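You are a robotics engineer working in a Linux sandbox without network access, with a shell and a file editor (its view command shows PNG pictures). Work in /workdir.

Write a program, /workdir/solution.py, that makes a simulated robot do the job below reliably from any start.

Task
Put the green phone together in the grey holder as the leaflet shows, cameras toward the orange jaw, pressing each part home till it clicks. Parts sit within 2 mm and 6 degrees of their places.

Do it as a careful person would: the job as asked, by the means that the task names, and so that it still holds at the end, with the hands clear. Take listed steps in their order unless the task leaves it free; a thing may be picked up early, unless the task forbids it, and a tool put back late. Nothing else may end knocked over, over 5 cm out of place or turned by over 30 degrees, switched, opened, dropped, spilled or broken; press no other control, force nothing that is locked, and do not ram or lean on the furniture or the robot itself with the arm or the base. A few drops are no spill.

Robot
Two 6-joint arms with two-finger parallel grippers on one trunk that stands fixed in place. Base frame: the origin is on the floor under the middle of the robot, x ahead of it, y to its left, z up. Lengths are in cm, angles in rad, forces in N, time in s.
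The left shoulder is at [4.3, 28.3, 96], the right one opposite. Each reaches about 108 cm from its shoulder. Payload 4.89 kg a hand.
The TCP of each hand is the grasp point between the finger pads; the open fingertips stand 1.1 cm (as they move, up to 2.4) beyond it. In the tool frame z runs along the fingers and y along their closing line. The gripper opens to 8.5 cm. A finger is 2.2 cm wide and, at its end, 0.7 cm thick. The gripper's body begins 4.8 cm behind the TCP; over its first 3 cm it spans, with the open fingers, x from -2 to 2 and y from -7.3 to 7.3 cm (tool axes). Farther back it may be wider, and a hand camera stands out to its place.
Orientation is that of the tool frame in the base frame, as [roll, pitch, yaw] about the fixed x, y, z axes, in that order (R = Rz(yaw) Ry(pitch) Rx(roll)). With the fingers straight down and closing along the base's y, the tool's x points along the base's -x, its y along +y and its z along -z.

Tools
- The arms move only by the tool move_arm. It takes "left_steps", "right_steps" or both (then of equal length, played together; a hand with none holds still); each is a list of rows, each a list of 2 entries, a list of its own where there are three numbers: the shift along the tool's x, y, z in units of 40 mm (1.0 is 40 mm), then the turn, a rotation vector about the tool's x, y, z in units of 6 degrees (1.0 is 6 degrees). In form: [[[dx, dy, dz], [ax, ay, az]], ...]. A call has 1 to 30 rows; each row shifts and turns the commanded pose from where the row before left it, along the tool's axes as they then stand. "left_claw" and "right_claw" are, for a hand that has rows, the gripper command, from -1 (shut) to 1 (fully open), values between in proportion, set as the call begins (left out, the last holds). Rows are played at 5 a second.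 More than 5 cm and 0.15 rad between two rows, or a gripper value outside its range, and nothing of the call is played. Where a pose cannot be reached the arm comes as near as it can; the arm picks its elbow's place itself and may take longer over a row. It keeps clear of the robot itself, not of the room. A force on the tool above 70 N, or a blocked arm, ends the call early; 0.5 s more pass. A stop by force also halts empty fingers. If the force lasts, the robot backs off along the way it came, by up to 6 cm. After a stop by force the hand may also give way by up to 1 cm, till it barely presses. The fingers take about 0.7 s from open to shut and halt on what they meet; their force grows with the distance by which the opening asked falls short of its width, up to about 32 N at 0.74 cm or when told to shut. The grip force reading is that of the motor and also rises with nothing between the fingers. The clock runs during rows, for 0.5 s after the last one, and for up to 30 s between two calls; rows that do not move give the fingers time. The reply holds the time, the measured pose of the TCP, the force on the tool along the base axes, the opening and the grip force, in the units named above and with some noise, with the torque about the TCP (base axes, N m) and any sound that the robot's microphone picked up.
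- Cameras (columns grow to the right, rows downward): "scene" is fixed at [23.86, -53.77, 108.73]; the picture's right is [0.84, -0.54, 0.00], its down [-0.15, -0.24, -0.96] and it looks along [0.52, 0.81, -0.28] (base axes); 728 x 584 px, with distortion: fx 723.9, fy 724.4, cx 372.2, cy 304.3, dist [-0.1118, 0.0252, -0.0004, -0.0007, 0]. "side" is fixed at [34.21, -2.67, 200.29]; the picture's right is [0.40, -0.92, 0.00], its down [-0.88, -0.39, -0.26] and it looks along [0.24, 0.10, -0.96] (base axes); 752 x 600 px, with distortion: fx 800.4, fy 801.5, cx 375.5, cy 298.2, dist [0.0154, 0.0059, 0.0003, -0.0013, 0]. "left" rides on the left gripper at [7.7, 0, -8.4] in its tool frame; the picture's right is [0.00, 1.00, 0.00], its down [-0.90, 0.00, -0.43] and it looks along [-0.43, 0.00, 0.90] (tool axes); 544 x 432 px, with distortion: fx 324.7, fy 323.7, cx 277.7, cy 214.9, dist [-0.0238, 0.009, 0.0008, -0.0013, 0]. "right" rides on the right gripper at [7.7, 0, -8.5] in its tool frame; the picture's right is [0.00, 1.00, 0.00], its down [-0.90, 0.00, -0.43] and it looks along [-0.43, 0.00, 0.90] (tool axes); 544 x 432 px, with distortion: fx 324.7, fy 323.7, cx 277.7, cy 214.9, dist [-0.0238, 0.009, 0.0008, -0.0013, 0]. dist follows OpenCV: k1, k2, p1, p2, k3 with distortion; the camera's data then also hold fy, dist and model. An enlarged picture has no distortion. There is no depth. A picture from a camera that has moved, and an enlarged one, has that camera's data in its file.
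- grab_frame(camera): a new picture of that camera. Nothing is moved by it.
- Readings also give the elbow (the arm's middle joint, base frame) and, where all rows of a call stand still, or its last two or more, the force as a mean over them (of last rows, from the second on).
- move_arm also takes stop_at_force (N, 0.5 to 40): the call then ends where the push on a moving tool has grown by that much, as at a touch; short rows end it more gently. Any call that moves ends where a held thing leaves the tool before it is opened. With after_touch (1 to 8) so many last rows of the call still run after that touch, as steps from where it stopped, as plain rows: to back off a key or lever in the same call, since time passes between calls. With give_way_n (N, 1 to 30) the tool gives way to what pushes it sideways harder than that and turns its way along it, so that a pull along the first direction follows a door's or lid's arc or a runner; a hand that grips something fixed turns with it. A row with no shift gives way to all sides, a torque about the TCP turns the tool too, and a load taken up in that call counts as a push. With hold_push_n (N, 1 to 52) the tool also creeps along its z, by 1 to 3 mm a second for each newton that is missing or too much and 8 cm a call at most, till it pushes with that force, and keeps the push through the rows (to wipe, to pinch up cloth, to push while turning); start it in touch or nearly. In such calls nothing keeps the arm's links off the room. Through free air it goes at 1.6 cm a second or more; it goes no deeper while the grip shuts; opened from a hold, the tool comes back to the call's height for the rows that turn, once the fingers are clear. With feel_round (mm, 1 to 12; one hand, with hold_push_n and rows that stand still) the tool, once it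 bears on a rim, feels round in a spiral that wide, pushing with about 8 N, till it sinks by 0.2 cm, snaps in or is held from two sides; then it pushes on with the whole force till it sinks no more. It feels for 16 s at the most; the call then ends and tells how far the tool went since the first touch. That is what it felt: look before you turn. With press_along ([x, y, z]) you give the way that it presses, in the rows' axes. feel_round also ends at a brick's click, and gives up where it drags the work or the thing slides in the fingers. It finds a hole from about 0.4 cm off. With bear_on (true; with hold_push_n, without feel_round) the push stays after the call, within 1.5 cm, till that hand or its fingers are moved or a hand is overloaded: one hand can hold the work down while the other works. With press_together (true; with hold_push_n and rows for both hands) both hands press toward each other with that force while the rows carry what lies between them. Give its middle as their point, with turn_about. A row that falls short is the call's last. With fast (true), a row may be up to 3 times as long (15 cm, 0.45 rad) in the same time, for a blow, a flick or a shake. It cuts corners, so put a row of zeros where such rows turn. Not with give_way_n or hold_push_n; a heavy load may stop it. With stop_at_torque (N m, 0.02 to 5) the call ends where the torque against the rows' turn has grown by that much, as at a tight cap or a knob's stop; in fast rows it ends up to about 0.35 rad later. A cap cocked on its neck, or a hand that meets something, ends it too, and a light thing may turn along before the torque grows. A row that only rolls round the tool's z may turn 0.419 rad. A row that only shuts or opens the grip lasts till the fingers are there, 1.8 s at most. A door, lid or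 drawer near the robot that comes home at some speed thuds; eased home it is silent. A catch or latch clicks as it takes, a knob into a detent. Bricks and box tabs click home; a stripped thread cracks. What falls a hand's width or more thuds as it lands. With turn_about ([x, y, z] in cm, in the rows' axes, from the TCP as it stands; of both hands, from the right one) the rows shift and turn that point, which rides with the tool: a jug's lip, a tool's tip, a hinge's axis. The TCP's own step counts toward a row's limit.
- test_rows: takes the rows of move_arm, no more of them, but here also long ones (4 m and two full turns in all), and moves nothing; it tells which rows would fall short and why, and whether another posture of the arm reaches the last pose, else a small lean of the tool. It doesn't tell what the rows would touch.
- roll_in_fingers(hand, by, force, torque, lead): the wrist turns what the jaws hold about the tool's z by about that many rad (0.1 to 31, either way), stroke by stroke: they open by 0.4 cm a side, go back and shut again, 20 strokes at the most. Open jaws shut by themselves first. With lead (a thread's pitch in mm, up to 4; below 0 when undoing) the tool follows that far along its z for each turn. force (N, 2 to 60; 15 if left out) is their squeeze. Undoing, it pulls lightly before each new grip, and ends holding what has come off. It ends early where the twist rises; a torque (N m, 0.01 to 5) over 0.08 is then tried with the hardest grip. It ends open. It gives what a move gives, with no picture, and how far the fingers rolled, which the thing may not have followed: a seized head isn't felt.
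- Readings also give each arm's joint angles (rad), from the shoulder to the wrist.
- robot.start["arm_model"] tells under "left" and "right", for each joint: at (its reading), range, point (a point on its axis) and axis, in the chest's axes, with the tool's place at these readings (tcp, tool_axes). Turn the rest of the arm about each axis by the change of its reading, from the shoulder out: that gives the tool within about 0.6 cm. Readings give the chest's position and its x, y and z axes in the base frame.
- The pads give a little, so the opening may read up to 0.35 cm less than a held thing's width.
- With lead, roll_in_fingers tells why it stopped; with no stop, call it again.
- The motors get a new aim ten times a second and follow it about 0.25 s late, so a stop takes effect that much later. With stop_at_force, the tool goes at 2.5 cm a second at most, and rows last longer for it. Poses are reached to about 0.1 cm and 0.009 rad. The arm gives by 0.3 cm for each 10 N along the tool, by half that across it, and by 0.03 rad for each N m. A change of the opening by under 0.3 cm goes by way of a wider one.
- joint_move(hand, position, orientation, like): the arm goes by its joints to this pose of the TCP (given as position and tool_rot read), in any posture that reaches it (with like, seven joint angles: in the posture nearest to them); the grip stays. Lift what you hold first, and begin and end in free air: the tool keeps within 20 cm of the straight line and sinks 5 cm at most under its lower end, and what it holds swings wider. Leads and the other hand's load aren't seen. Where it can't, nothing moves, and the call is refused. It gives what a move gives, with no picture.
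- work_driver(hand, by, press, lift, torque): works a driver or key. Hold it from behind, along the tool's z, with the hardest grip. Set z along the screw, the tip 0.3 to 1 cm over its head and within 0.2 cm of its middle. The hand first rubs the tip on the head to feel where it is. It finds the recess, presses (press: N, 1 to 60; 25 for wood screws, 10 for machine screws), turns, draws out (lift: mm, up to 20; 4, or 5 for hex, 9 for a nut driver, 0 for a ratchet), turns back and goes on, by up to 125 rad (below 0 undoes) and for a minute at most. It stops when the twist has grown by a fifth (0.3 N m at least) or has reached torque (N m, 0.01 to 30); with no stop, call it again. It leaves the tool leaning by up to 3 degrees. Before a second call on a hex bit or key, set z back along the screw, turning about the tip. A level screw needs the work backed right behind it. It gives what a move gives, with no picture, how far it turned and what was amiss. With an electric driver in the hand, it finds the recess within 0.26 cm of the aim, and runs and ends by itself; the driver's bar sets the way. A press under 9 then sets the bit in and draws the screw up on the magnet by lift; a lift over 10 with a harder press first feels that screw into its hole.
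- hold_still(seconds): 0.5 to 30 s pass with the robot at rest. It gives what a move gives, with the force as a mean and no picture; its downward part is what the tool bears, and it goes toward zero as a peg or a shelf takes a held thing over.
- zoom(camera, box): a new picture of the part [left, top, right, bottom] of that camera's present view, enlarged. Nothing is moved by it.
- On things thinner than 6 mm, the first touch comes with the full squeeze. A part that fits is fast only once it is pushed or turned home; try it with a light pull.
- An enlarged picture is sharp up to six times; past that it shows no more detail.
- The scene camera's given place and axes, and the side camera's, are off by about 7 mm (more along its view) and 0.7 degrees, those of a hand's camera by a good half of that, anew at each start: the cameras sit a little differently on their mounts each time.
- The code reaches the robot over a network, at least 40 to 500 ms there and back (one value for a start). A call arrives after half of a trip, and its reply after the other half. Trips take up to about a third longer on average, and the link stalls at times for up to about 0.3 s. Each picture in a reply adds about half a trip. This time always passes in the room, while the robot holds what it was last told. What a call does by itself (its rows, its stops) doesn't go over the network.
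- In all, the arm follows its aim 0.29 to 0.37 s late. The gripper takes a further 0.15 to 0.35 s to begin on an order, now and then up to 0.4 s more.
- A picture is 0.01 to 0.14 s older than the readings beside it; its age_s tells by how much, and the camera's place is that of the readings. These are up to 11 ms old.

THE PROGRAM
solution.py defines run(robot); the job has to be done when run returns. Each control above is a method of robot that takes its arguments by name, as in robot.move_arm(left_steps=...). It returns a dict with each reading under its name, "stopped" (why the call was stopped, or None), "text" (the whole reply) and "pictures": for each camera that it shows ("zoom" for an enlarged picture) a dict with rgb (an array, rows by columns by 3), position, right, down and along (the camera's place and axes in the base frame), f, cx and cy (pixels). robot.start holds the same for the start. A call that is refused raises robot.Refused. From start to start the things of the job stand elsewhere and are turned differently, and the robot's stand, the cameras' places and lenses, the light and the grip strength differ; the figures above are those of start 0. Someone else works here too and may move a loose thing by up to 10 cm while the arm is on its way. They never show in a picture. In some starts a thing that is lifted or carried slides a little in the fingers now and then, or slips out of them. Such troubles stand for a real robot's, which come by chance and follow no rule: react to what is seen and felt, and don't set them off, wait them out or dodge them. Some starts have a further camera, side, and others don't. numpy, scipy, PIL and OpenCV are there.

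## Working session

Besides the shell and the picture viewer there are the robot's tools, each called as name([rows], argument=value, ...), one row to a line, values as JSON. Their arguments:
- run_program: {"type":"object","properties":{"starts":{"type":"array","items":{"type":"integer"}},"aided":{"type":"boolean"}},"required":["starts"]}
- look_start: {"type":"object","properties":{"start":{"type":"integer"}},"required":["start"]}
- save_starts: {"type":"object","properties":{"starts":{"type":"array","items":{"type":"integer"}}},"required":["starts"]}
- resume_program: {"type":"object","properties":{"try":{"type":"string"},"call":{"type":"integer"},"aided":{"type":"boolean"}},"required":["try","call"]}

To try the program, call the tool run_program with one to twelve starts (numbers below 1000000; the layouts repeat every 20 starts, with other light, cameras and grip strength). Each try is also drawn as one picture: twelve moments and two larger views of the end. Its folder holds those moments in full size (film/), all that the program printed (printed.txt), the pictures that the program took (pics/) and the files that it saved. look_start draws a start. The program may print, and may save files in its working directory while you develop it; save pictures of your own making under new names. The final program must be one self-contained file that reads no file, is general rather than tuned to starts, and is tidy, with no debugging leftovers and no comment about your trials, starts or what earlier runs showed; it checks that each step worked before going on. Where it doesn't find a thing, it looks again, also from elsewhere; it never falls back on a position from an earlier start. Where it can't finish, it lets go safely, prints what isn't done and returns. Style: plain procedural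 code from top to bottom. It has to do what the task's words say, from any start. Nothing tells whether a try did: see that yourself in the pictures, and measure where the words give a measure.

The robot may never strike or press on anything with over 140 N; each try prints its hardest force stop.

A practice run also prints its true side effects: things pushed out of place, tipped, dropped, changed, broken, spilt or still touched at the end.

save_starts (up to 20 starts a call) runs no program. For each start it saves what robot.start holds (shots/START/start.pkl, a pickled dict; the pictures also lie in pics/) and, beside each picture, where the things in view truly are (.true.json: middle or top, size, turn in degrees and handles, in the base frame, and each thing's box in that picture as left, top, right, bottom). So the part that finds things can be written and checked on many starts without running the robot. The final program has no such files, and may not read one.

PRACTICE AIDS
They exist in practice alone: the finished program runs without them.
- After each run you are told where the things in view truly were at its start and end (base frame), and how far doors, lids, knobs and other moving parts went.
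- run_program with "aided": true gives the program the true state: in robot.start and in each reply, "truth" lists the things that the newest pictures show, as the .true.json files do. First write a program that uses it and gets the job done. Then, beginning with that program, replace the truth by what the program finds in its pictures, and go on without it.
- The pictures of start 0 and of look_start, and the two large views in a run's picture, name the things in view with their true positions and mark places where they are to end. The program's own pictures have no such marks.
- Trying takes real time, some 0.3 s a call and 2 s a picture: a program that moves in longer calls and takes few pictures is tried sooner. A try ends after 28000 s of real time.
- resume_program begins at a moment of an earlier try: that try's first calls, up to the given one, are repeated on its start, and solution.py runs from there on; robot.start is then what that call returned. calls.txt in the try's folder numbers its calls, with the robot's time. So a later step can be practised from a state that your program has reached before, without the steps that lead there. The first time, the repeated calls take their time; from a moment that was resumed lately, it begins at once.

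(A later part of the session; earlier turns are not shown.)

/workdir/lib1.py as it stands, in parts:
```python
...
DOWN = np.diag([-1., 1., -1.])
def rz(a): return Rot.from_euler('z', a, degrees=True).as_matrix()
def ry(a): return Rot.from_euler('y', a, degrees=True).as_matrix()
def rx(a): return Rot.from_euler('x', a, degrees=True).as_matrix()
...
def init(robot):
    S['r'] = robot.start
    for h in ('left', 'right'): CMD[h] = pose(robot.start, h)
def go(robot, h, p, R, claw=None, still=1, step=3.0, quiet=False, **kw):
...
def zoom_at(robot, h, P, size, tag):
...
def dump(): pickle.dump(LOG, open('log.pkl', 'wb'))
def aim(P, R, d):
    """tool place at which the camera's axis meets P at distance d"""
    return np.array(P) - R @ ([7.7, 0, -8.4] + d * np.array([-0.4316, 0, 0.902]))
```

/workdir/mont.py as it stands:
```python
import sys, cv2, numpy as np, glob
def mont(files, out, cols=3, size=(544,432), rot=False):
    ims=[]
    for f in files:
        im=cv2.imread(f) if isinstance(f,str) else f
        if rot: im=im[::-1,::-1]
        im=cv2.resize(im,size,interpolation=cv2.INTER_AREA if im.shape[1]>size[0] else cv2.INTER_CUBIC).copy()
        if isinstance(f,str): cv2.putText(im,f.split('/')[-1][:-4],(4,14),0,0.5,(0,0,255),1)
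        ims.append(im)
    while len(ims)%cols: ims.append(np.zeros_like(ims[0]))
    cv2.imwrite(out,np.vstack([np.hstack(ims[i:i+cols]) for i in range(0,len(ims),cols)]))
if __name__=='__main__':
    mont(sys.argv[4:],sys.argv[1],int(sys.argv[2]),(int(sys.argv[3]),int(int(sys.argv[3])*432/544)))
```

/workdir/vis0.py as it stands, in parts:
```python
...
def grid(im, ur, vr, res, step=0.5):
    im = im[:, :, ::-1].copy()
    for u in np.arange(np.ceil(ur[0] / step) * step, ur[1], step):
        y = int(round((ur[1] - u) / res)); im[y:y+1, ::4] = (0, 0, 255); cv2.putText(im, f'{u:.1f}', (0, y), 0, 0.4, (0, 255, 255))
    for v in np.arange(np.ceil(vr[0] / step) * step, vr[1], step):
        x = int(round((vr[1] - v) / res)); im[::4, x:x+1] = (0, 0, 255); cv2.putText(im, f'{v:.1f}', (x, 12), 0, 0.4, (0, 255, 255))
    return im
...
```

View /workdir/my/m1.png

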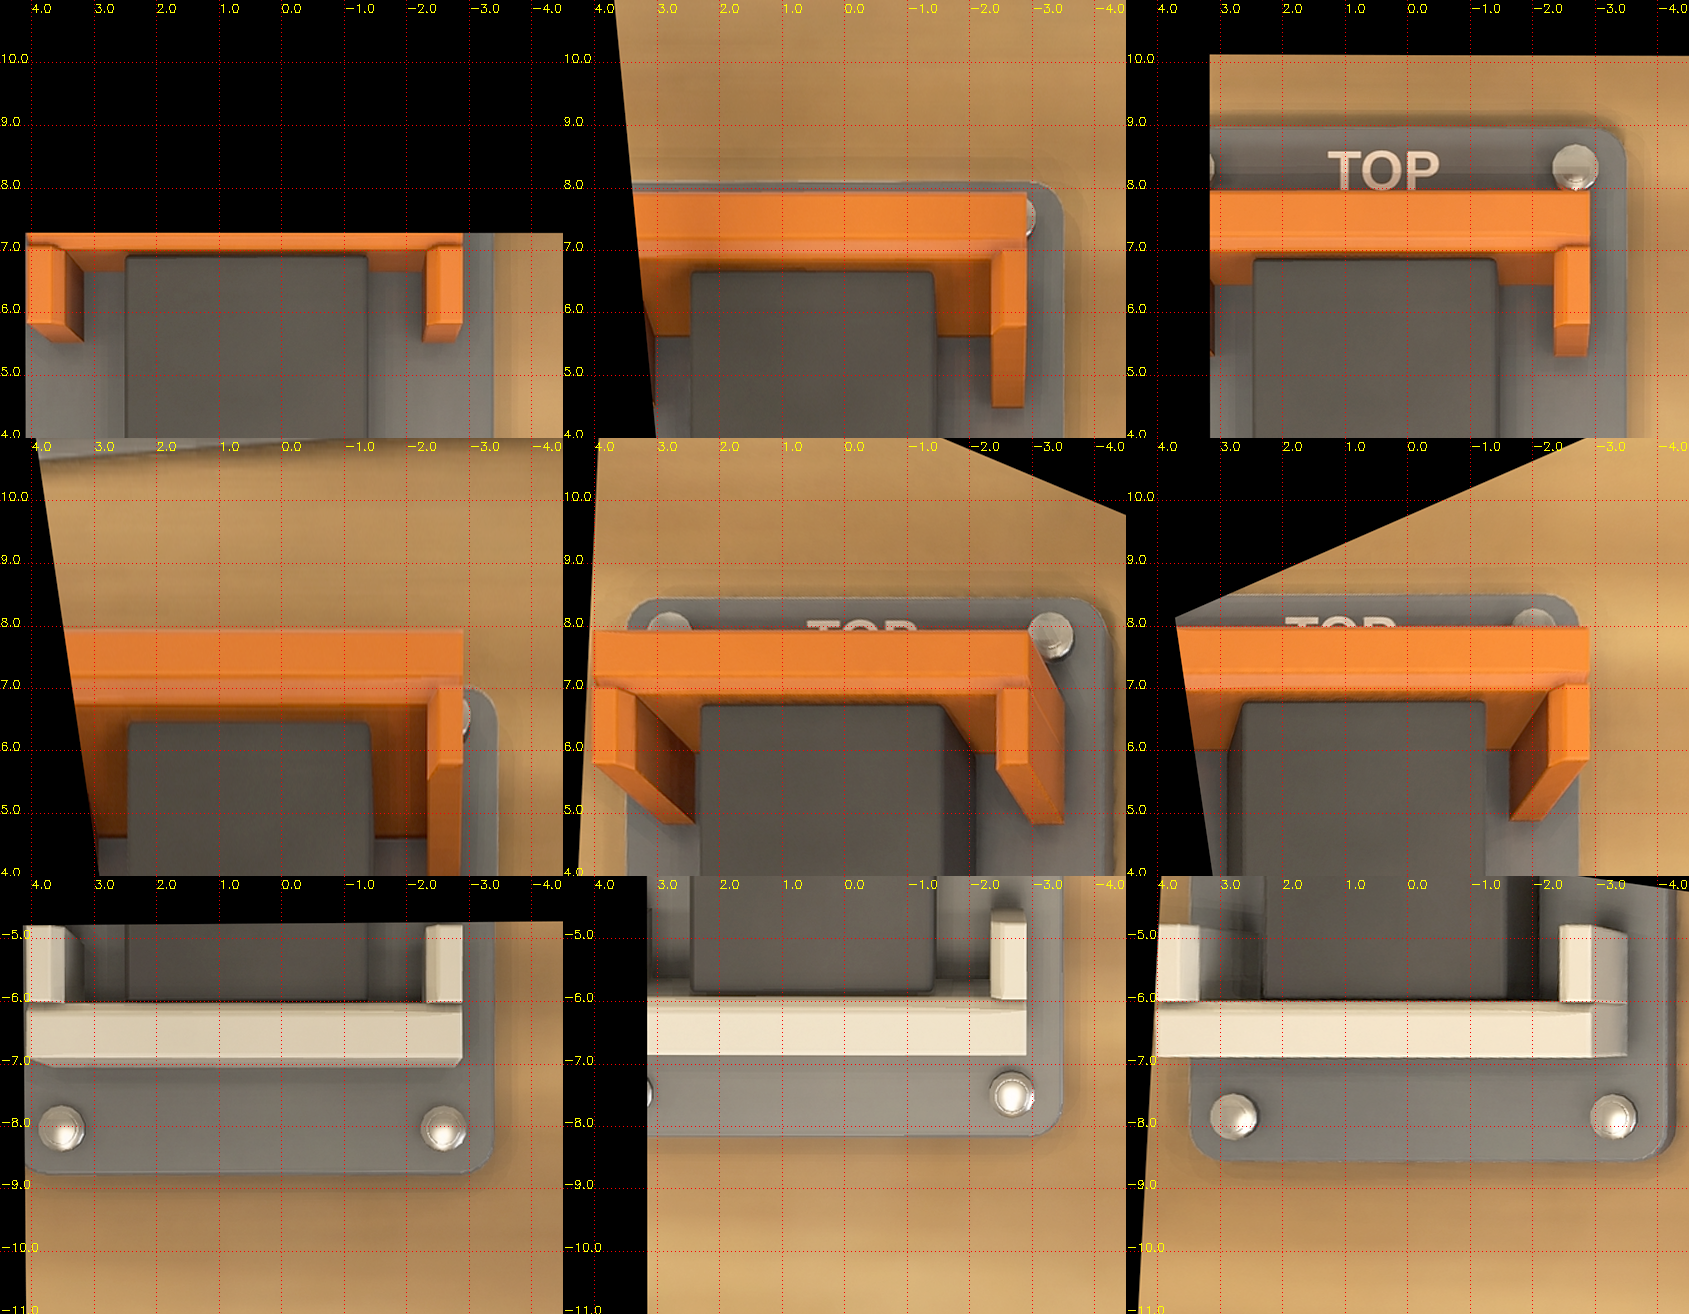

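```bash
cd /workdir; cat > exp4.py <<'EOF'
def run(robot):
    init(robot)
    T = {t['name']: t for t in robot.start['truth']}
    F = np.array(T['bare phone frame']['centre'])
    go(robot, 'right', [50, -40, 100], DOWN)
    h = 'left'
    for n, size, offs, d in (('slim battery', 8, [0], 19), ('green back shell', 9, [-4, 4], 20)):
        B = np.array(T[n]['centre'])
        for yaw, pitch, roll in ((0,0,0),(0,25,0),(70,0,0),(-70,0,0),(0,-20,0)):
            R = rz(yaw) @ ry(pitch) @ rx(roll) @ DOWN
            go(robot, h, aim(B, R, d + 2), R, still=3)
            for dx in offs: zoom_at(robot, h, B + [dx, 0, 0], size, n)
    go(robot, h, [55, 20, 100], DOWN)
    go(robot, h, [45, 42, 100], DOWN)
    h = 'right'
    go(robot, h, [62, -10, 95], DOWN)
    for yaw, pitch, roll in ((0,0,0),(0,25,0),(85,0,0),(-70,0,0),(0,-20,0),(0,15,25),(40,0,0)):
        R = rz(yaw) @ ry(pitch) @ rx(roll) @ DOWN
        go(robot, h, aim(F, R, 21), R, still=3)
        zoom_at(robot, h, F, 16, 'frame')
    H = np.array([70.03, -0.1, 76])
    for yaw, pitch, roll in ((0,0,0),(0,25,0),(85,0,0),(-70,0,0)):
        R = rz(yaw) @ ry(pitch) @ rx(roll) @ DOWN
        go(robot, h, aim(H, R, 22), R, still=3)
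        zoom_at(robot, h, H, 22, 'holder')
    for yaw, pitch, roll in ((-85,0,0),(0,25,0),(0,-20,0),(85,0,0)):
        R = rz(yaw) @ ry(pitch) @ rx(roll) @ DOWN
        for n in ['main board', 'loudspeaker', 'main camera', 'vibration motor', 'usb board', 'earpiece', 'wide camera', 'board cover', 'port cover']:
            B = np.array(T[n]['centre'])
            go(robot, h, aim(B, R, 18.5), R, still=2); zoom_at(robot, h, B, 4, n)
    dump()
EOF
cat lib1.py exp4.py > solution.py
```

```text
(no output)
```

run_program(starts=[1], aided=true)

```text
start 1: the program ran to its end; ended at 144 s after 123 calls; force stops 0; side effects: none; picture: runs/007_start1/film.png
truly, at the start (base frame, cm): bare phone frame middle [68.1, 12.0, 75.5], turned -90.0 degrees; main board middle [62.9, -13.8, 75.4], turned -92.0 degrees; main camera middle [73.9, -13.4, 75.5], turned -92.0 degrees; earpiece middle [68.3, -23.8, 75.4], turned -92.0 degrees; wide camera middle [68.5, -18.4, 75.5], turned -92.0 degrees; usb board middle [73.5, -24.0, 75.4], turned -92.0 degrees; vibration motor middle [73.7, -18.6, 75.4], turned -92.0 degrees; loudspeaker middle [68.7, -13.2, 75.5], turned -92.0 degrees; slim battery middle [75.4, 20.5, 75.4], turned -90.0 degrees; board cover middle [62.6, -21.8, 75.3], turned -92.0 degrees; port cover middle [57.6, -18.0, 75.3], turned -92.0 degrees; green back shell middle [62.4, 20.4, 75.0], turned -90.0 degrees; small parts mat middle [65.9, -18.3, 74.6], turned -92.0 degrees; large parts mat middle [68.1, 16.2, 74.6], turned -90.0 degrees; red tape gun middle [72.4, 40.4, 76.9], turned 10.0 degrees; green phone leaflet middle [90.8, 4.2, 88.5], turned -86.0 degrees
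truly, at the end (base frame, cm): bare phone frame middle [68.1, 12.0, 75.5], turned -90.0 degrees; main board middle [62.9, -13.8, 75.4], turned -92.0 degrees; main camera middle [73.9, -13.4, 75.5], turned -92.0 degrees; earpiece middle [68.3, -23.8, 75.4], turned -92.0 degrees; wide camera middle [68.5, -18.4, 75.5], turned -92.0 degrees; usb board middle [73.5, -24.0, 75.4], turned -92.0 degrees; vibration motor middle [73.7, -18.6, 75.4], turned -92.0 degrees; loudspeaker middle [68.7, -13.2, 75.5], turned -92.0 degrees; slim battery middle [75.4, 20.5, 75.4], turned -90.0 degrees; board cover middle [62.6, -21.8, 75.3], turned -92.0 degrees; port cover middle [57.6, -18.0, 75.3], turned -92.0 degrees; green back shell middle [62.4, 20.4, 75.0], turned -90.0 degrees; small parts mat middle [65.9, -18.3, 74.6], turned -92.0 degrees; brown return carton right bottom flap middle [61.3, 60.0, 74.4], turned to -0.0 degrees (shut 90.0, open 0.0); brown return carton back bottom flap middle [60.9, 63.0, 75.1], turned to 0.0 degrees (shut 90.0, open 0.0); large parts mat middle [68.1, 16.2, 74.6], turned -90.0 degrees
truly, parts that move: brown return carton right bottom flap turns from 90 (shut) to 0 (open) degrees: -0 at the start, -0 to -0 on the way, -0 at the end; brown return carton back bottom flap turns from 90 (shut) to 0 (open) degrees: 0 at the start, 0 to 0 on the way, 0 at the end
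.7, 0.1] open 8.53 0.2 None 
go r [ 70.8  -13.4   83.19] at [ 70.09 -13.4   83.12] err [-0.708  0.    -0.07 ] [-0.0005 -0.0779  0.0004] t 117.8 F [-0.1, -0.3, -0.5] open 8.53 0.0 None 
go r [ 70.6  -18.6   83.09] at [ 69.87 -18.66  82.86] err [-0.728 -0.06  -0.23 ] [-0.0005 -0.0779  0.0004] t 119.6 F [0.4, -0.4, -0.2] open 8.53 0.0 None 
go r [ 70.4  -24.    83.09] at [ 69.66 -23.97  82.8 ] err [-0.738  0.03  -0.29 ] [-0.0005 -0.0779  0.0004] t 121.2 F [0.4, -0.6, 0.3] open 8.53 0.0 None 
go r [ 65.2  -23.8   83.09] at [ 64.52 -23.92  82.56] err [-0.678 -0.12  -0.53 ] [-0.0005 -0.0779  0.0004] t 122.8 F [-0.3, -0.3, 0.1] open 8.53 0.0 None 
go r [ 65.4  -18.4   83.19] at [ 64.72 -18.59  82.7 ] err [-0.678 -0.19  -0.49 ] [-0.0005 -0.0779  0.0004] t 124.3 F [-0.2, 0.0, 0.1] open 8.53 0.0 None 
go r [ 59.5  -21.8   82.99] at [ 58.86 -21.81  82.08] err [-0.638 -0.01  -0.91 ] [ 0.0005 -0.0799 -0.0014] t 126.1 F [-0.2, 0.4, -0.4] open 8.53 0.1 None 
go r [ 54.5  -18.    82.99] at [ 53.9  -18.05  81.56] err [-0.598 -0.05  -1.43 ] [ 0.0005 -0.0799 -0.0014] t 127.9 F [0.1, 0.5, 0.2] open 8.53 0.0 None 
go r [ 62.88 -14.08  83.69] at [ 62.16 -14.12  82.99] err [-0.715 -0.036 -0.697] [-0.0018 -0.0787  0.0019] t 131.4 F [0.3, -0.2, -0.6] open 8.53 0.1 None 
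go r [ 68.68 -13.48  83.79] at [ 67.97 -13.67  83.47] err [-0.705 -0.186 -0.317] [ 0.0001 -0.0789 -0.0002] t 133.0 F [0.8, 0.3, 0.3] open 8.53 0.1 None 
go r [ 73.88 -13.68  83.79] at [ 73.19 -13.78  83.92] err [-0.685 -0.096  0.133] [-0.0018 -0.0787  0.0019] t 134.6 F [0.0, -0.6, -0.2] open 8.53 0.0 None 
go r [ 73.68 -18.88  83.69] at [ 72.97 -18.94  83.9 ] err [-0.705 -0.056  0.213] [-0.0001 -0.0809 -0.0002] t 136.1 F [0.5, 0.3, 0.3] open 8.53 0.1 None 
go r [ 73.48 -24.28  83.69] at [ 72.82 -24.2   83.99] err [-0.655  0.084  0.303] [ 0.     -0.0809  0.0018] t 137.7 F [-0.4, 0.2, 0.5] open 8.53 0.1 None 
go r [ 68.28 -24.08  83.69] at [ 67.63 -23.91  83.45] err [-0.645  0.174 -0.237] [-0.0001 -0.0809 -0.0002] t 139.3 F [0.1, 0.3, -0.2] open 8.53 0.0 None 
go r [ 68.48 -18.68  83.79] at [ 67.88 -18.57  83.37] err [-0.595  0.114 -0.417] [-0.002  -0.0807  0.0019] t 140.8 F [-0.1, 0.4, 0.1] open 8.53 0.0 None 
go r [ 62.58 -22.08  83.59] at [ 61.88 -22.02  82.8 ] err [-0.695  0.064 -0.787] [-0.0001 -0.0809 -0.0002] t 142.6 F [-0.3, -0.3, 0.5] open 8.53 0.1 None 
go r [ 57.58 -18.28  83.59] at [ 56.83 -18.24  82.34] err [-0.745  0.044 -1.247] [-0.0001 -0.0809 -0.0002] t 144.4 F [-0.2, -0.7, -0.3] open 8.53 0.0 None
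```

```bash
cd /workdir; cut -c1-120 runs/007_start1/printed.txt | head -26; python3 -c "
from mont import *
import pickle
L=pickle.load(open('runs/007_start1/log.pkl','rb'))
names=['main board', 'loudspeaker', 'main camera', 'vibration motor', 'usb board', 'earpiece', 'wide camera', 'board cover', 'port cover']
ims=[[l['pic']['rgb'][::-1,::-1,::-1] for l in L if l['tag']==n] for n in names]
sh=[l['pic']['rgb'][::-1,::-1,::-1] for l in L if l['tag']=='green back shell']; b=[l['pic']['rgb'][::-1,::-1,::-1] for l in L if l['tag']=='slim battery']
mont([i[2] for i in ims]+[sh[8],sh[9],b[4]],'my/m1.png',4,(408,324))"
```

```text
go r [ 50. -40. 100.] at [ 50.   -40.09  99.85] err [ 0.   -0.09 -0.15] [ 0.0016 -0.     -0.0004] t 1.9 F [-0.8, 0.4, -0
go l [74.04 20.5  85.94] at [73.92 20.47 85.79] err [-0.116 -0.03  -0.152] [ 0.0006 -0.     -0.0004] t 4.8 F [0.0, 0.5, 
go l [78.62 20.5  85.53] at [78.63 20.49 85.45] err [ 0.011 -0.01  -0.081] [-0.0014  0.0017 -0.0009] t 7.0 F [-0.5, 0.4,
go l [74.93 19.22 85.94] at [74.94 19.22 85.87] err [ 0.006  0.001 -0.072] [ 0.0021 -0.0001 -0.0001] t 10.3 F [-0.8, -0.
go l [74.93 21.78 85.94] at [74.9  21.83 85.88] err [-0.034  0.049 -0.062] [-0.0001  0.0004  0.0001] t 15.5 F [-1.1, 0.9
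go l [70.51 20.5  84.84] at [70.58 20.53 84.78] err [ 0.067  0.03  -0.06 ] [-0.0034  0.0001 -0.0016] t 18.9 F [0.4, -0.7
go l [60.6  20.4  86.44] at [60.54 20.34 86.52] err [-0.065 -0.06   0.076] [ 0.0006  0.002  -0.0016] t 21.1 F [0.1, -0.2
go l [65.61 20.4  86.13] at [65.55 20.38 86.08] err [-0.059 -0.02  -0.05 ] [ 0.0014 -0.0013 -0.0013] t 23.3 F [-0.1, 0.3
go l [61.79 18.71 86.44] at [61.76 18.76 86.38] err [-0.026  0.047 -0.064] [-0.004  -0.0023 -0.0001] t 26.8 F [0.5, 0.2,
go l [61.79 22.09 86.44] at [61.84 22.07 86.42] err [ 0.054 -0.017 -0.024] [-0.0015  0.0012  0.0021] t 32.0 F [0.0, 0.1,
go l [56.8  20.4  85.14] at [56.8  20.42 85.07] err [ 0.001  0.02  -0.07 ] [-0.0015 -0.0019 -0.0021] t 35.5 F [-0.2, 0.7
go l [ 55.  20. 100.] at [54.75 20.17 99.98] err [-0.25  0.17 -0.02] [ 0.0036 -0.     -0.0016] t 37.6 F [-0.3, 0.1, -0.4
go l [ 45.  42. 100.] at [45.05 42.09 99.95] err [ 0.05  0.09 -0.05] [ 0.0016 -0.     -0.0016] t 40.2 F [-0.2, 0.0, 0.1]
go r [ 62. -10.  95.] at [61.94 -9.82 94.98] err [-0.06  0.18 -0.02] [ 0.0016  0.002  -0.0004] t 43.3 F [0.3, 0.3, 0.4] 
go r [66.74 12.   86.04] at [66.73 12.12 86.26] err [-0.006  0.12   0.218] [ 0.0016 -0.     -0.0004] t 46.4 F [-0.1, 0.4
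go r [71.32 12.   85.63] at [70.59 11.99 85.71] err [-0.729 -0.01   0.079] [ 0.0033 -0.0843 -0.001 ] t 48.0 F [0.6, -0.7
go r [67.98 10.64 86.04] at [67.09 10.58 85.8 ] err [-0.891 -0.062 -0.242] [-0.0007 -0.0859 -0.0052] t 51.8 F [-0.6, -0.
go r [67.63 13.28 86.04] at [66.71 13.09 85.83] err [-0.924 -0.191 -0.212] [-0.0017 -0.08    0.0012] t 57.3 F [0.8, -0.4
go r [63.21 12.   84.94] at [62.46 11.92 84.31] err [-0.753 -0.08  -0.63 ] [-0.0006 -0.0799 -0.0008] t 60.7 F [-0.7, -1.
go r [69.26  7.54 85.08] at [68.53  7.49 85.04] err [-0.726 -0.055 -0.042] [ 0.0014 -0.0788  0.0033] t 63.3 F [-0.2, -0.
go r [67.06 11.12 86.04] at [66.15 10.99 85.79] err [-0.905 -0.133 -0.252] [-0.0008 -0.0777 -0.    ] t 66.0 F [0.0, -0.1
go r [68.23 -0.1  87.44] at [67.24 -0.17 87.13] err [-0.995 -0.07  -0.314] [ 0.0016 -0.079   0.0007] t 68.6 F [-0.9, -0.
go r [73.24 -0.1  87.13] at [72.19 -0.12 87.19] err [-1.049 -0.02   0.06 ] [ 0.0053 -0.0843  0.0014] t 70.8 F [-0.1, 0.4
go r [69.87 -1.89 87.44] at [68.84 -1.98 87.32] err [-1.034 -0.092 -0.124] [ 0.0018 -0.0831  0.0017] t 74.6 F [-0.1, 0.1
go r [69.42  1.59 87.44] at [68.4   1.46 87.25] err [-1.016 -0.127 -0.194] [-0.0006 -0.0797  0.0052] t 80.2 F [0.3, 0.7,
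go r [ 62.88 -13.52  83.69] at [ 62.32 -13.54  82.88] err [-0.555 -0.024 -0.807] [ 0.0022 -0.0827  0.0001] t 82.5 F [0.4
```

View /workdir/my/m1.png

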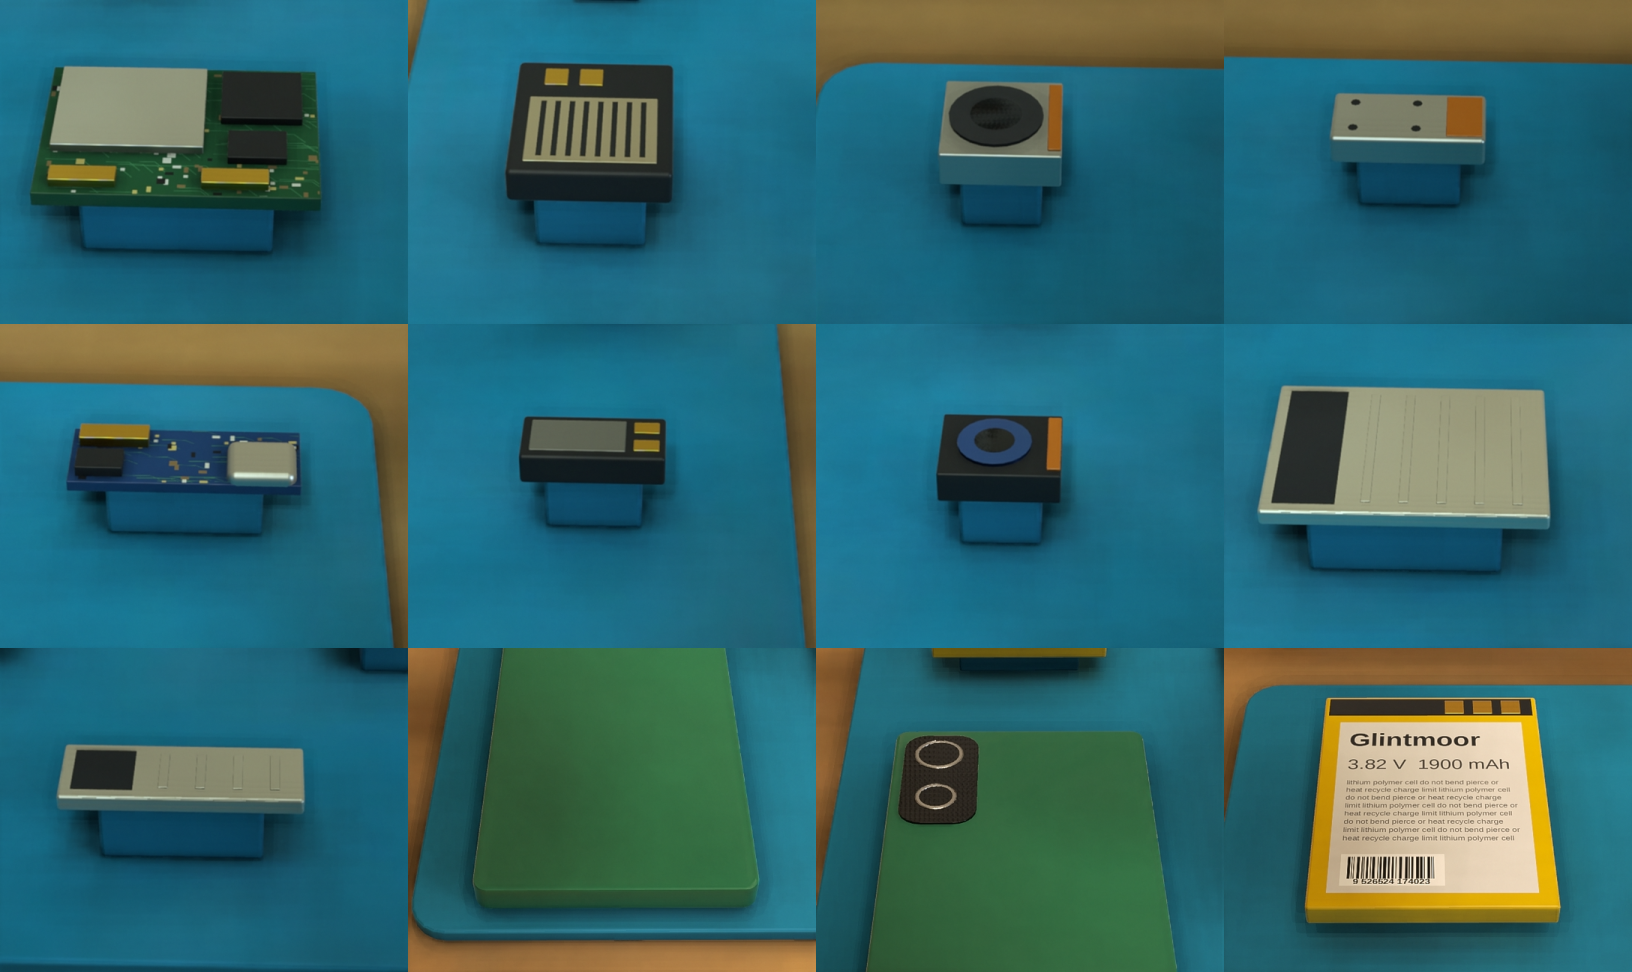

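```bash
cd /workdir; cat > core1.py <<'EOF'
import numpy as np, cv2, pickle
from scipy.spatial.transform import Rotation
from scipy.optimize import least_squares
np.set_printoptions(suppress=True, linewidth=200, precision=3)

def placed(position=(0, 0, 0), yaw=0.0, pitch=0.0, roll=0.0):
    T = np.eye(4)
    T[:3, :3] = Rotation.from_euler('xyz', [roll, pitch, yaw], degrees=True).as_matrix()
    T[:3, 3] = position
    return T
def nudged(T, d):
    """T shifted by d[:3] and turned by d[3:], both in its own axes."""
    D = np.eye(4); D[:3, :3] = cv2.Rodrigues(np.array(d[3:6], float))[0]; D[:3, 3] = d[:3]
    return T @ D
def apply(T, P): return np.asarray(P, float) @ T[:3, :3].T + T[:3, 3]
def yaw_of(T): return np.degrees(np.arctan2(T[1, 0], T[0, 0]))
inv = np.linalg.inv
def box(u0, u1, v0, v1, z0, z1, colour): return [u0, v0, z0, u1, v1, z1, 0, *colour]
def disc(u, v, r, z, colour): return [u - r, v - r, z - .002, u + r, v + r, z, 1, *colour]

NOMINAL = np.eye(4); NOMINAL[:3, :3] = np.array([[0, 1, 0], [-.9026, 0, -.4305], [-.4305, 0, .9026]]).T; NOMINAL[:3, 3] = [7.7, 0, -8.45]
def make_view(l):
    pic, r, h = l['pic'], l['read'], l['hand']
    tool = np.eye(4); tool[:3, :3] = Rotation.from_euler('xyz', r[h + '_tool_rot']).as_matrix(); tool[:3, 3] = r[h + '_position']
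    given = tool @ NOMINAL
    given[:3, :3] = Rotation.from_matrix(np.c_[pic['right'], pic['down'], pic['along']]).as_matrix()
    return dict(rgb=pic['rgb'], image=cv2.GaussianBlur(pic['rgb'].astype(np.float32), (0, 0), 0.9), given=given, camera=given, tool=tool,
                f=pic['f'], centre=np.array([pic['cx'], pic['cy']]), opening=r[h + '_opening'], hand=h)
def project(view, P, camera=None):
    d = apply(inv(view['camera'] if camera is None else camera), P)
    return view['centre'] + view['f'] * d[..., :2] / d[..., 2:]
def cast(view, pixels, scene):
    """What each pixel shows: distance, colour, and which solid of which thing."""
    rays = np.c_[(pixels - view['centre']) / view['f'], np.ones(len(pixels))]
    depth = np.full(len(pixels), np.inf); colour = np.full((len(pixels), 3), np.nan); owner = np.full((len(pixels), 2), -1)
    for k, (solids, pose) in enumerate(scene):
        T = inv(pose) @ view['camera']
        d = rays @ T[:3, :3].T + 1e-12
        a, b = (solids[:, :3] - T[:3, 3]) / d[:, None], (solids[:, 3:6] - T[:3, 3]) / d[:, None]
        near = np.minimum(a, b); enter = near.max(2)
        hit = (enter <= np.maximum(a, b).min(2)) & (enter > 0)
        for j in np.flatnonzero(solids[:, 6]):
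            off = T[:2, 3] + enter[:, j, None] * d[:, :2] - (solids[j, :2] + solids[j, 3:5]) / 2
            hit[:, j] &= np.hypot(*off.T) < (solids[j, 3] - solids[j, 0]) / 2
        enter[~hit] = np.inf
        first = enter.argmin(1); rows = np.arange(len(first))
        closer = enter[rows, first] < depth
        shade = np.where(near[rows, first].argmax(1) == 2, 1.0, 0.7)
        depth[closer] = enter[rows, first][closer]
        colour[closer] = (solids[first, 7:] * shade[:, None])[closer]
        owner[closer] = np.c_[np.full(len(first), k), first][closer]
    return depth, colour, owner
def outline(solids, spacing):
    """Points along the solids' level edges: solid, place in its box as fractions, direction."""
    found = []
    for j, s in enumerate(solids):
        size = s[3:6] - s[:3]
        if s[6]:
            for a in np.linspace(0, 2 * np.pi, int(np.pi * size[0] / spacing) + 4, endpoint=False):
                found.append([j, .5 + .5 * np.cos(a), .5 + .5 * np.sin(a), 1, -np.sin(a), np.cos(a), 0])
            continue
        for level in ((1, 0) if size[2] > .05 else (1,)):
            for axis in (0, 1):
                n = int(size[axis] / spacing + .5)
                for t in (np.arange(n) + 1) / (n + 1):
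                    for side in (0, 1):
                        found.append([j, *((t, side) if axis == 0 else (side, t)), level, 1 - axis, axis, 0])
    found = np.array(found)
    return found[:, 0].astype(int), found[:, 1:4], found[:, 4:]
def match_edges(view, solids, pose, others, reach, spacing):
    index, frac, along = outline(solids, spacing)
    points = solids[index, :3] + frac * (solids[index, 3:6] - solids[index, :3])
    world = apply(pose, points)
    q = project(view, world)
    t = project(view, apply(pose, points + .01 * along)) - q
    t /= np.linalg.norm(t, axis=1)[:, None]
    n = t[:, ::-1] * [1, -1]
    h, w = view['image'].shape[:2]
    keep = np.flatnonzero(((q > 4) & (q < [w - 5, h - 5])).all(1))
    index, frac, points, world, q, t, n = (a[keep] for a in (index, frac, points, world, q, t, n))
    if not len(q): return None
    depth = apply(inv(view['camera']), world)[:, 2]
    scene = [(solids, pose)] + others
    (da, ca, oa), (db, cb, ob) = cast(view, q + .6 * n, scene), cast(view, q - .6 * n, scene)
    mine = lambda d, o: (o[:, 0] == 0) & (o[:, 1] == index) & (abs(d - depth) < .06 + 3 * depth / view['f'])
    step = ca - cb
    blind = np.isnan(step[:, 0])
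    size = np.linalg.norm(np.nan_to_num(step), axis=1)
    ok = (mine(da, oa) | mine(db, ob)) & (oa != ob).any(1) & (np.minimum(da, db) > depth - .3) & (blind | (size > 35)) & ~(ca[:, 0] < 0) & ~(cb[:, 0] < 0)
    index, frac, points, q, t, n, step, blind, size = (a[ok] for a in (index, frac, points, q, t, n, step, blind, size))
    if not len(q): return None
    s = np.arange(-reach - 1.5, reach + 1.6, .5)
    profile = 0
    for k in (-1.5, 0, 1.5):
        at = (q[:, None] + s[None, :, None] * n[:, None] + k * t[:, None]).astype(np.float32)
        profile = profile + cv2.remap(view['image'], at[..., 0], at[..., 1], cv2.INTER_LINEAR, borderMode=cv2.BORDER_REPLICATE) / 3
    slope = (profile[:, 4:] - profile[:, :-4]) / 2
    way = np.nan_to_num(step) / np.maximum(size, 1)[:, None]
    strength = np.where(blind[:, None], np.linalg.norm(slope, axis=2), (slope * way[:, None]).sum(2))
    peak = (strength[:, 1:-1] >= strength[:, :-2]) & (strength[:, 1:-1] > strength[:, 2:])
    s = s[3:-3]
    best = (np.sqrt(np.maximum(strength[:, 1:-1], 0)) * peak * np.exp(-.5 * (s / reach) ** 2)).argmax(1)
    rows = np.arange(len(q))
    a, b, c = (strength[rows, best + k] for k in range(3))
    offset = s[best] + .25 * (a - c) / np.minimum(a - 2 * b + c, -1e-6)
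    good = peak[rows, best] & (b > 2.0)
    return dict(index=index[good], frac=frac[good], points=points[good], at=(q + offset[:, None] * n)[good], normal=n[good], offset=offset[good], seen=len(q), strength=b[good], q=q, good=good, blind=blind[good])
def draw(view, m, scale=1):
    im = cv2.resize(view['rgb'][:, :, ::-1], None, fx=scale, fy=scale, interpolation=cv2.INTER_CUBIC).copy()
    if m is None: return im
    err = np.full(len(m['q']), 99.); err[m['good']] = abs(m['offset'])
    for q, e in zip(m['q'], err):
        cv2.circle(im, tuple(int(round(16 * ((a + .5) * scale - .5))) for a in q), 16, (0, 255, 0) if e < 1 else (0, 255, 255) if e < 2 else (0, 0, 255), -1, cv2.LINE_AA, 4)
    return im
def ortho(view, pose, z, ur, vr, res):
    U, V = np.meshgrid(np.arange(ur[1], ur[0], -res), np.arange(vr[1], vr[0], -res), indexing='ij')
    q = project(view, apply(pose, np.stack([U, V, np.full_like(U, z)], -1))).astype(np.float32)
    return cv2.remap(view['rgb'], q[..., 0], q[..., 1], cv2.INTER_CUBIC)
EOF
cat > models0.py <<'EOF'
from core1 import *
BLACK, FLOOR, WHITE = (48, 46, 44), (160, 150, 135), (225, 215, 200)
GREY, ORANGE, BED = (100, 98, 95), (225, 100, 30), (52, 50, 47)
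def wall(u0, u1, v0, v1): return box(u0, u1, v0, v1, .3, .415, BLACK)
M = {}
M['frame'] = [box(-6.5, 6.5, -2.9, 2.9, 0, .3, BLACK), box(-6.23, 6.23, -2.63, 2.63, .3, .301, FLOOR),
  box(-3.3, 1.9, .8, 1.6, .3, .305, WHITE), box(-3.3, 1.9, -1.6, -.8, .3, .305, WHITE),
  wall(6.23, 6.34, -2.63, 2.63), wall(-6.34, -6.23, -2.63, 2.63),
  wall(1., 6.23, 2.63, 2.74), wall(1., 6.23, -2.74, -2.63), wall(-6.23, -2.4, 2.63, 2.74), wall(-6.23, -2.4, -2.74, -2.63),
  wall(2.34, 2.46, -2.63, 2.63), wall(-3.86, -3.74, -2.63, 2.63),
  wall(2.46, 6.23, .88, 1.0), wall(4.49, 4.61, 1., 2.63), wall(5.17, 5.3, -2.63, .88),
  wall(-5.04, -4.92, -.41, 2.63), wall(-6.23, -3.86, -.53, -.41),
  wall(1., 2.34, 2.3, 2.5), wall(1., 2.34, -2.5, -2.3), wall(-3.74, -2.4, 2.3, 2.5), wall(-3.74, -2.4, -2.5, -2.3),
  wall(2.46, 3.14, 1., 2.63), wall(5.3, 6.23, -2.63, -1.02), wall(-4.92, -3.86, -.41, .61)]
M['holder'] = [box(-9.3, 9.3, -4.2, 4.2, 0, .6, GREY), box(-6.5, 6.5, -1.93, 1.93, .6, 2., BED)]
for s, c in ((1, ORANGE), (-1, WHITE)):
    u = lambda a, b: sorted((s * a, s * b))
    M['holder'] += [box(*u(6.53, 7.41), -3.49, 3.49, .6, 2.15, c), box(*u(6.68, 7.41), -3.49, 3.49, 2.15, 2.3, c)]
    for t in (1, -1):
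        v = lambda a, b: sorted((t * a, t * b))
        M['holder'] += [box(*u(5.3, 6.53), *v(2.93, 3.49), .6, 2.15, c), box(*u(5.3, 6.53), *v(3.08, 3.49), 2.15, 2.3, c)]
M = {k: np.array(v, float) for k, v in M.items()}
EOF
cat > offl.py <<'EOF'
from core1 import *
from mont import mont
def load(run): return pickle.load(open(f'runs/{run}/log.pkl', 'rb'))
def adjust(views, solids, pose, mount, free_mount=True, model_sigma=0, reaches=(12, 6, 3, 2, 2), spacing=.15, others=[], tilt=0.0, free_f=False, verbose=True, fixed=None):
    """Bundle adjustment: pose, mount, per-view offsets, the model's numbers."""
    S0 = solids.copy(); solids = solids.copy(); nv = len(views); f0 = [v['f'] for v in views]
    nm = solids[:, :6].size if model_sigma else 0
    x = np.zeros(6 + 7 + 3 * nv + nm)
    sig = np.r_[1, 1, 1, tilt + 1e-6, tilt + 1e-6, .2, np.full(3, .5 if free_mount else 1e-6), np.full(3, .01 if free_mount else 1e-7), .03 if free_f else 1e-7, np.full(3 * nv, .013), np.full(nm, model_sigma)]
    if nm and fixed is not None: sig[-nm:][fixed.ravel()] = 1e-5
    def unpack(x):
        S = S0.copy()
        if nm:
            D = x[-nm:].reshape(-1, 6).copy()
            rd = S0[:, 6] > 0; D[rd, 4] = D[rd, 1] + D[rd, 3] - D[rd, 0]
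            flat = S0[:, 5] - S0[:, 2] < .051; D[flat, 2] = D[flat, 5]
            S[:, :6] += D
        return nudged(pose, x[:6]), [nudged(v['given'], mount[:6] + x[6:12] + np.r_[x[13 + 3 * i:16 + 3 * i], 0, 0, 0]) for i, v in enumerate(views)], S
    for it, reach in enumerate(reaches):
        T, cams, S = unpack(x)
        for v, c, f in zip(views, cams, f0): v['camera'] = c; v['f'] = f * (1 + x[12])
        ms = [match_edges(v, S, T, others, reach, spacing) for v in views]
        def res(y):
            T, cams, S = unpack(y * sig); out = []
            for v, c, m, f in zip(views, cams, ms, f0):
                if m is None: continue
                P = S[m['index'], :3] + m['frac'] * (S[m['index'], 3:6] - S[m['index'], :3]); v['f'] = f * (1 + y[12] * sig[12])
                out.append(((project(v, apply(T, P), c) - m['at']) * m['normal']).sum(1))
            return np.concatenate(out)
        y = x / sig; k = max(.6, reach / 4)
        r = res(y); J = np.array([(res(y + 1e-3 * e) - r) / 1e-3 for e in np.eye(len(y))]).T
        act = np.ones(len(y), bool)
        if nm and it < 2: act[-nm:] = False
        d = np.zeros(len(y))
        for _ in range(12):
            w = 1 / (1 + ((r + J @ d) / k) ** 2) / (2 * k) ** 2
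            A = J[:, act]
            d[act] = -np.linalg.solve(A.T @ (A * w[:, None]) + np.eye(act.sum()), A.T @ (w * r) + y[act])
        x = (y + d) * sig; r = res(y + d)
        if verbose: print(reach, len(r), sum(m['seen'] for m in ms if m), 'med', np.median(abs(r)).round(2), 'pose', unpack(x)[0][:3, 3], round(yaw_of(unpack(x)[0]), 2), 'mount', (mount[:6] + x[6:12]).round(4), 'f', x[12].round(4))
    T, cams, S = unpack(x)
    for v, c, f in zip(views, cams, f0): v['camera'] = c; v['f'] = f * (1 + x[12])
    ms = [match_edges(v, S, T, others, 3, spacing) for v in views]
    if verbose: print('view offsets rms', x[13:13 + 3 * nv].reshape(-1, 3).std(0))
    return T, mount[:6] + x[6:12], S, ms
def show(S):
    for s in S: print('  ', 'disc' if s[6] else 'box ', s[[0, 3, 1, 4, 2, 5]].round(3), s[7:].astype(int))
EOF
cat > fit1.py <<'EOF'
from offl import *
from models0 import M
L5 = load('005_start1'); L7 = load('007_start1')
V = [make_view(l) for l in L5 if l['tag'] == 'frame']
fixed = np.zeros((len(M['frame']), 6), bool); fixed[:, 2] = True; fixed[:4, 5] = True; fixed[0] = True
T, mL, S, ms = adjust(V, M['frame'], placed((68.08, 12, 75.2)), np.r_[0.06, -0.2, 0, -0.0067, 0, 0], spacing=.3, model_sigma=.03, fixed=fixed)
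show(S); mont([draw(v, m) for v, m in zip(V, ms)][:6], 'my/m1.png', 3)
V = [make_view(l) for l in L5 if l['tag'] == 'frame']
adjust(V, S, T, mL, spacing=.3, free_f=True, reaches=(3, 2, 2))
V = [make_view(l) for l in L7 if l['tag'] == 'frame']
T2, mR, _, ms = adjust(V, S, T, np.zeros(6), spacing=.3, reaches=(16, 12, 8, 4, 2, 2))
V = [make_view(l) for l in L7 if l['tag'] == 'frame']
adjust(V, S, T2, mR, spacing=.3, free_f=True, reaches=(3, 2, 2))
pickle.dump((mL, mR, S), open('my/cal1.pkl', 'wb'))
EOF
time python3 fit1.py
```

```text
12 4989 4989 med 0.39 pose [68.082 12.029 75.238] 0.54 mount [ 0.006 -0.213 -0.064 -0.006  0.004 -0.005] f 0.0
6 4967 4979 med 0.32 pose [68.083 12.029 75.239] 0.44 mount [ 0.009 -0.185 -0.068 -0.005  0.004 -0.003] f 0.0
3 4968 4981 med 0.13 pose [68.081 12.031 75.236] 0.3 mount [ 0.02  -0.189 -0.06  -0.005  0.003 -0.001] f 0.0
2 4967 4980 med 0.12 pose [68.081 12.03  75.236] 0.28 mount [ 0.024 -0.187 -0.058 -0.005  0.003 -0.001] f 0.0
2 4951 4965 med 0.11 pose [68.081 12.03  75.236] 0.28 mount [ 0.024 -0.186 -0.057 -0.005  0.003 -0.001] f 0.0
view offsets rms [0.01  0.011 0.006]
   box  [-6.5  6.5 -2.9  2.9 -0.   0.3] [48 46 44]
   box  [-6.228  6.231 -2.634  2.624  0.3    0.301] [160 150 135]
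   box  [-3.304  1.902  0.795  1.599  0.3    0.305] [225 215 200]
   box  [-3.305  1.902 -1.606 -0.802  0.3    0.305] [225 215 200]
   box  [ 6.232  6.348 -2.63   2.63   0.3    0.427] [48 46 44]
   box  [-6.34  -6.229 -2.63   2.63   0.3    0.478] [48 46 44]
   box  [1.    6.23  2.625 2.74  0.3   0.49 ] [48 46 44]
   box  [ 1.     6.23  -2.74  -2.633  0.3    0.49 ] [48 46 44]
   box  [-6.23  -2.4    2.619  2.74   0.3    0.47 ] [48 46 44]
   box  [-6.23  -2.4   -2.74  -2.632  0.3    0.484] [48 46 44]
   box  [ 2.332  2.47  -2.63   2.63   0.3    0.439] [48 46 44]
   box  [-3.873 -3.731 -2.63   2.63   0.3    0.419] [48 46 44]
   box  [2.46  6.23  0.878 1.016 0.3   0.436] [48 46 44]
   box  [4.486 4.622 1.    2.63  0.3   0.439] [48 46 44]
   box  [ 5.166  5.303 -2.63   0.88   0.3    0.439] [48 46 44]
   box  [-5.055 -4.91  -0.41   2.63   0.3    0.414] [48 46 44]
   box  [-6.23  -3.86  -0.541 -0.404  0.3    0.431] [48 46 44]
   box  [1.001 2.34  2.294 2.502 0.3   0.428] [48 46 44]
   box  [ 1.001  2.34  -2.493 -2.296  0.3    0.397] [48 46 44]
   box  [-3.74  -2.392  2.294  2.497  0.3    0.433] [48 46 44]
   box  [-3.74  -2.392 -2.492 -2.296  0.3    0.398] [48 46 44]
   box  [2.46  3.153 1.    2.63  0.3   0.425] [48 46 44]
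   box  [ 5.3    6.23  -2.63  -1.003  0.3    0.42 ] [48 46 44]
   box  [-4.92  -3.86  -0.41   0.596  0.3    0.425] [48 46 44]
3 4948 4961 med 0.13 pose [68.081 12.03  75.236] 0.31 mount [ 0.02  -0.187 -0.078 -0.005  0.003 -0.001] f 0.001
2 4947 4962 med 0.12 pose [68.081 12.03  75.235] 0.28 mount [ 0.024 -0.191 -0.086 -0.005  0.003 -0.001] f 0.0014
2 4948 4962 med 0.12 pose [68.081 12.03  75.235] 0.28 mount [ 0.024 -0.191 -0.084 -0.005  0.003 -0.001] f 0.0014
view offsets rms [0.01  0.011 0.006]
16 3824 3947 med 0.84 pose [68.089 12.018 75.213] 0.42 mount [-0.3   -0.358  0.15   0.001  0.002  0.002] f -0.0
12 3992 3992 med 0.27 pose [68.078 12.025 75.245] 0.37 mount [-0.251 -0.326  0.132  0.003 -0.001  0.003] f 0.0
8 3989 3989 med 0.21 pose [68.077 12.026 75.258] 0.35 mount [-0.242 -0.297  0.125  0.004 -0.001  0.003] f 0.0
4 3976 3988 med 0.19 pose [68.079 12.027 75.256] 0.27 mount [-0.229 -0.296  0.13   0.004 -0.002  0.005] f 0.0
2 3971 3988 med 0.19 pose [68.079 12.027 75.255] 0.25 mount [-0.224 -0.299  0.132  0.004 -0.002  0.005] f 0.0
2 3972 3988 med 0.19 pose [68.079 12.027 75.255] 0.25 mount [-0.224 -0.299  0.132  0.004 -0.002  0.005] f 0.0
view offsets rms [0.012 0.014 0.007]
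3 3974 3987 med 0.18 pose [68.078 12.027 75.254] 0.23 mount [-0.221 -0.302  0.093  0.004 -0.002  0.005] f 0.002
2 3972 3988 med 0.19 pose [68.078 12.027 75.253] 0.23 mount [-0.221 -0.304  0.083  0.004 -0.002  0.005] f 0.0025
2 3972 3988 med 0.19 pose [68.078 12.027 75.253] 0.23 mount [-0.221 -0.304  0.084  0.004 -0.002  0.005] f 0.0025
view offsets rms [0.012 0.014 0.007]
real	0m10.242s
user	0m11.828s
sys	0m0.822s
```

```bash
cd /workdir; cat > fit2.py <<'EOF'
from offl import *
from vis0 import grid
mL, mR, S = pickle.load(open('my/cal1.pkl', 'rb'))
L7 = load('007_start1')
T = {'main board':(62.9,-13.8,.3),'main camera':(73.9,-13.4,.55),'earpiece':(68.3,-23.8,.45),'wide camera':(68.5,-18.4,.45),'usb board':(73.5,-24.0,.2),'vibration motor':(73.7,-18.6,.4),'loudspeaker':(68.7,-13.2,.5),'board cover':(62.6,-21.8,.2),'port cover':(57.6,-18.0,.2)}
ims=[]
for n,(x,y,h) in T.items():
    v = make_view([l for l in L7 if l['tag']==n][1]); v['camera']=nudged(v['given'],mR)
    ur,vr=(-1.5,1.5),(-1.9,1.9)
    ims.append(grid(ortho(v,placed((x,y,75.25),-2),h,ur,vr,.007),ur,vr,.007))
mont(ims,'my/m1.png',3,ims[0].shape[1::-1])
ims=[]
v = make_view([l for l in L7 if l['tag']=='slim battery'][1]); v['camera']=nudged(v['given'],mL)
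ur,vr=(-3.2,3.2),(-3.1,3.1); ims.append(grid(ortho(v,placed((75.4,20.5,75.25),.25),.45,ur,vr,.012),ur,vr,.012))
for k,ur in ((3,(.4,6.8)),(2,(-6.8,-.4))):
    v = make_view([l for l in L7 if l['tag']=='green back shell'][k]); v['camera']=nudged(v['given'],mL)
    ims.append(grid(ortho(v,placed((62.4,20.4,74.65),.25),.8,ur,vr,.012),ur,vr,.012))
mont(ims,'my/m2.png',3,ims[0].shape[1::-1])
EOF
python3 fit2.py
```

```text
(no output)
```

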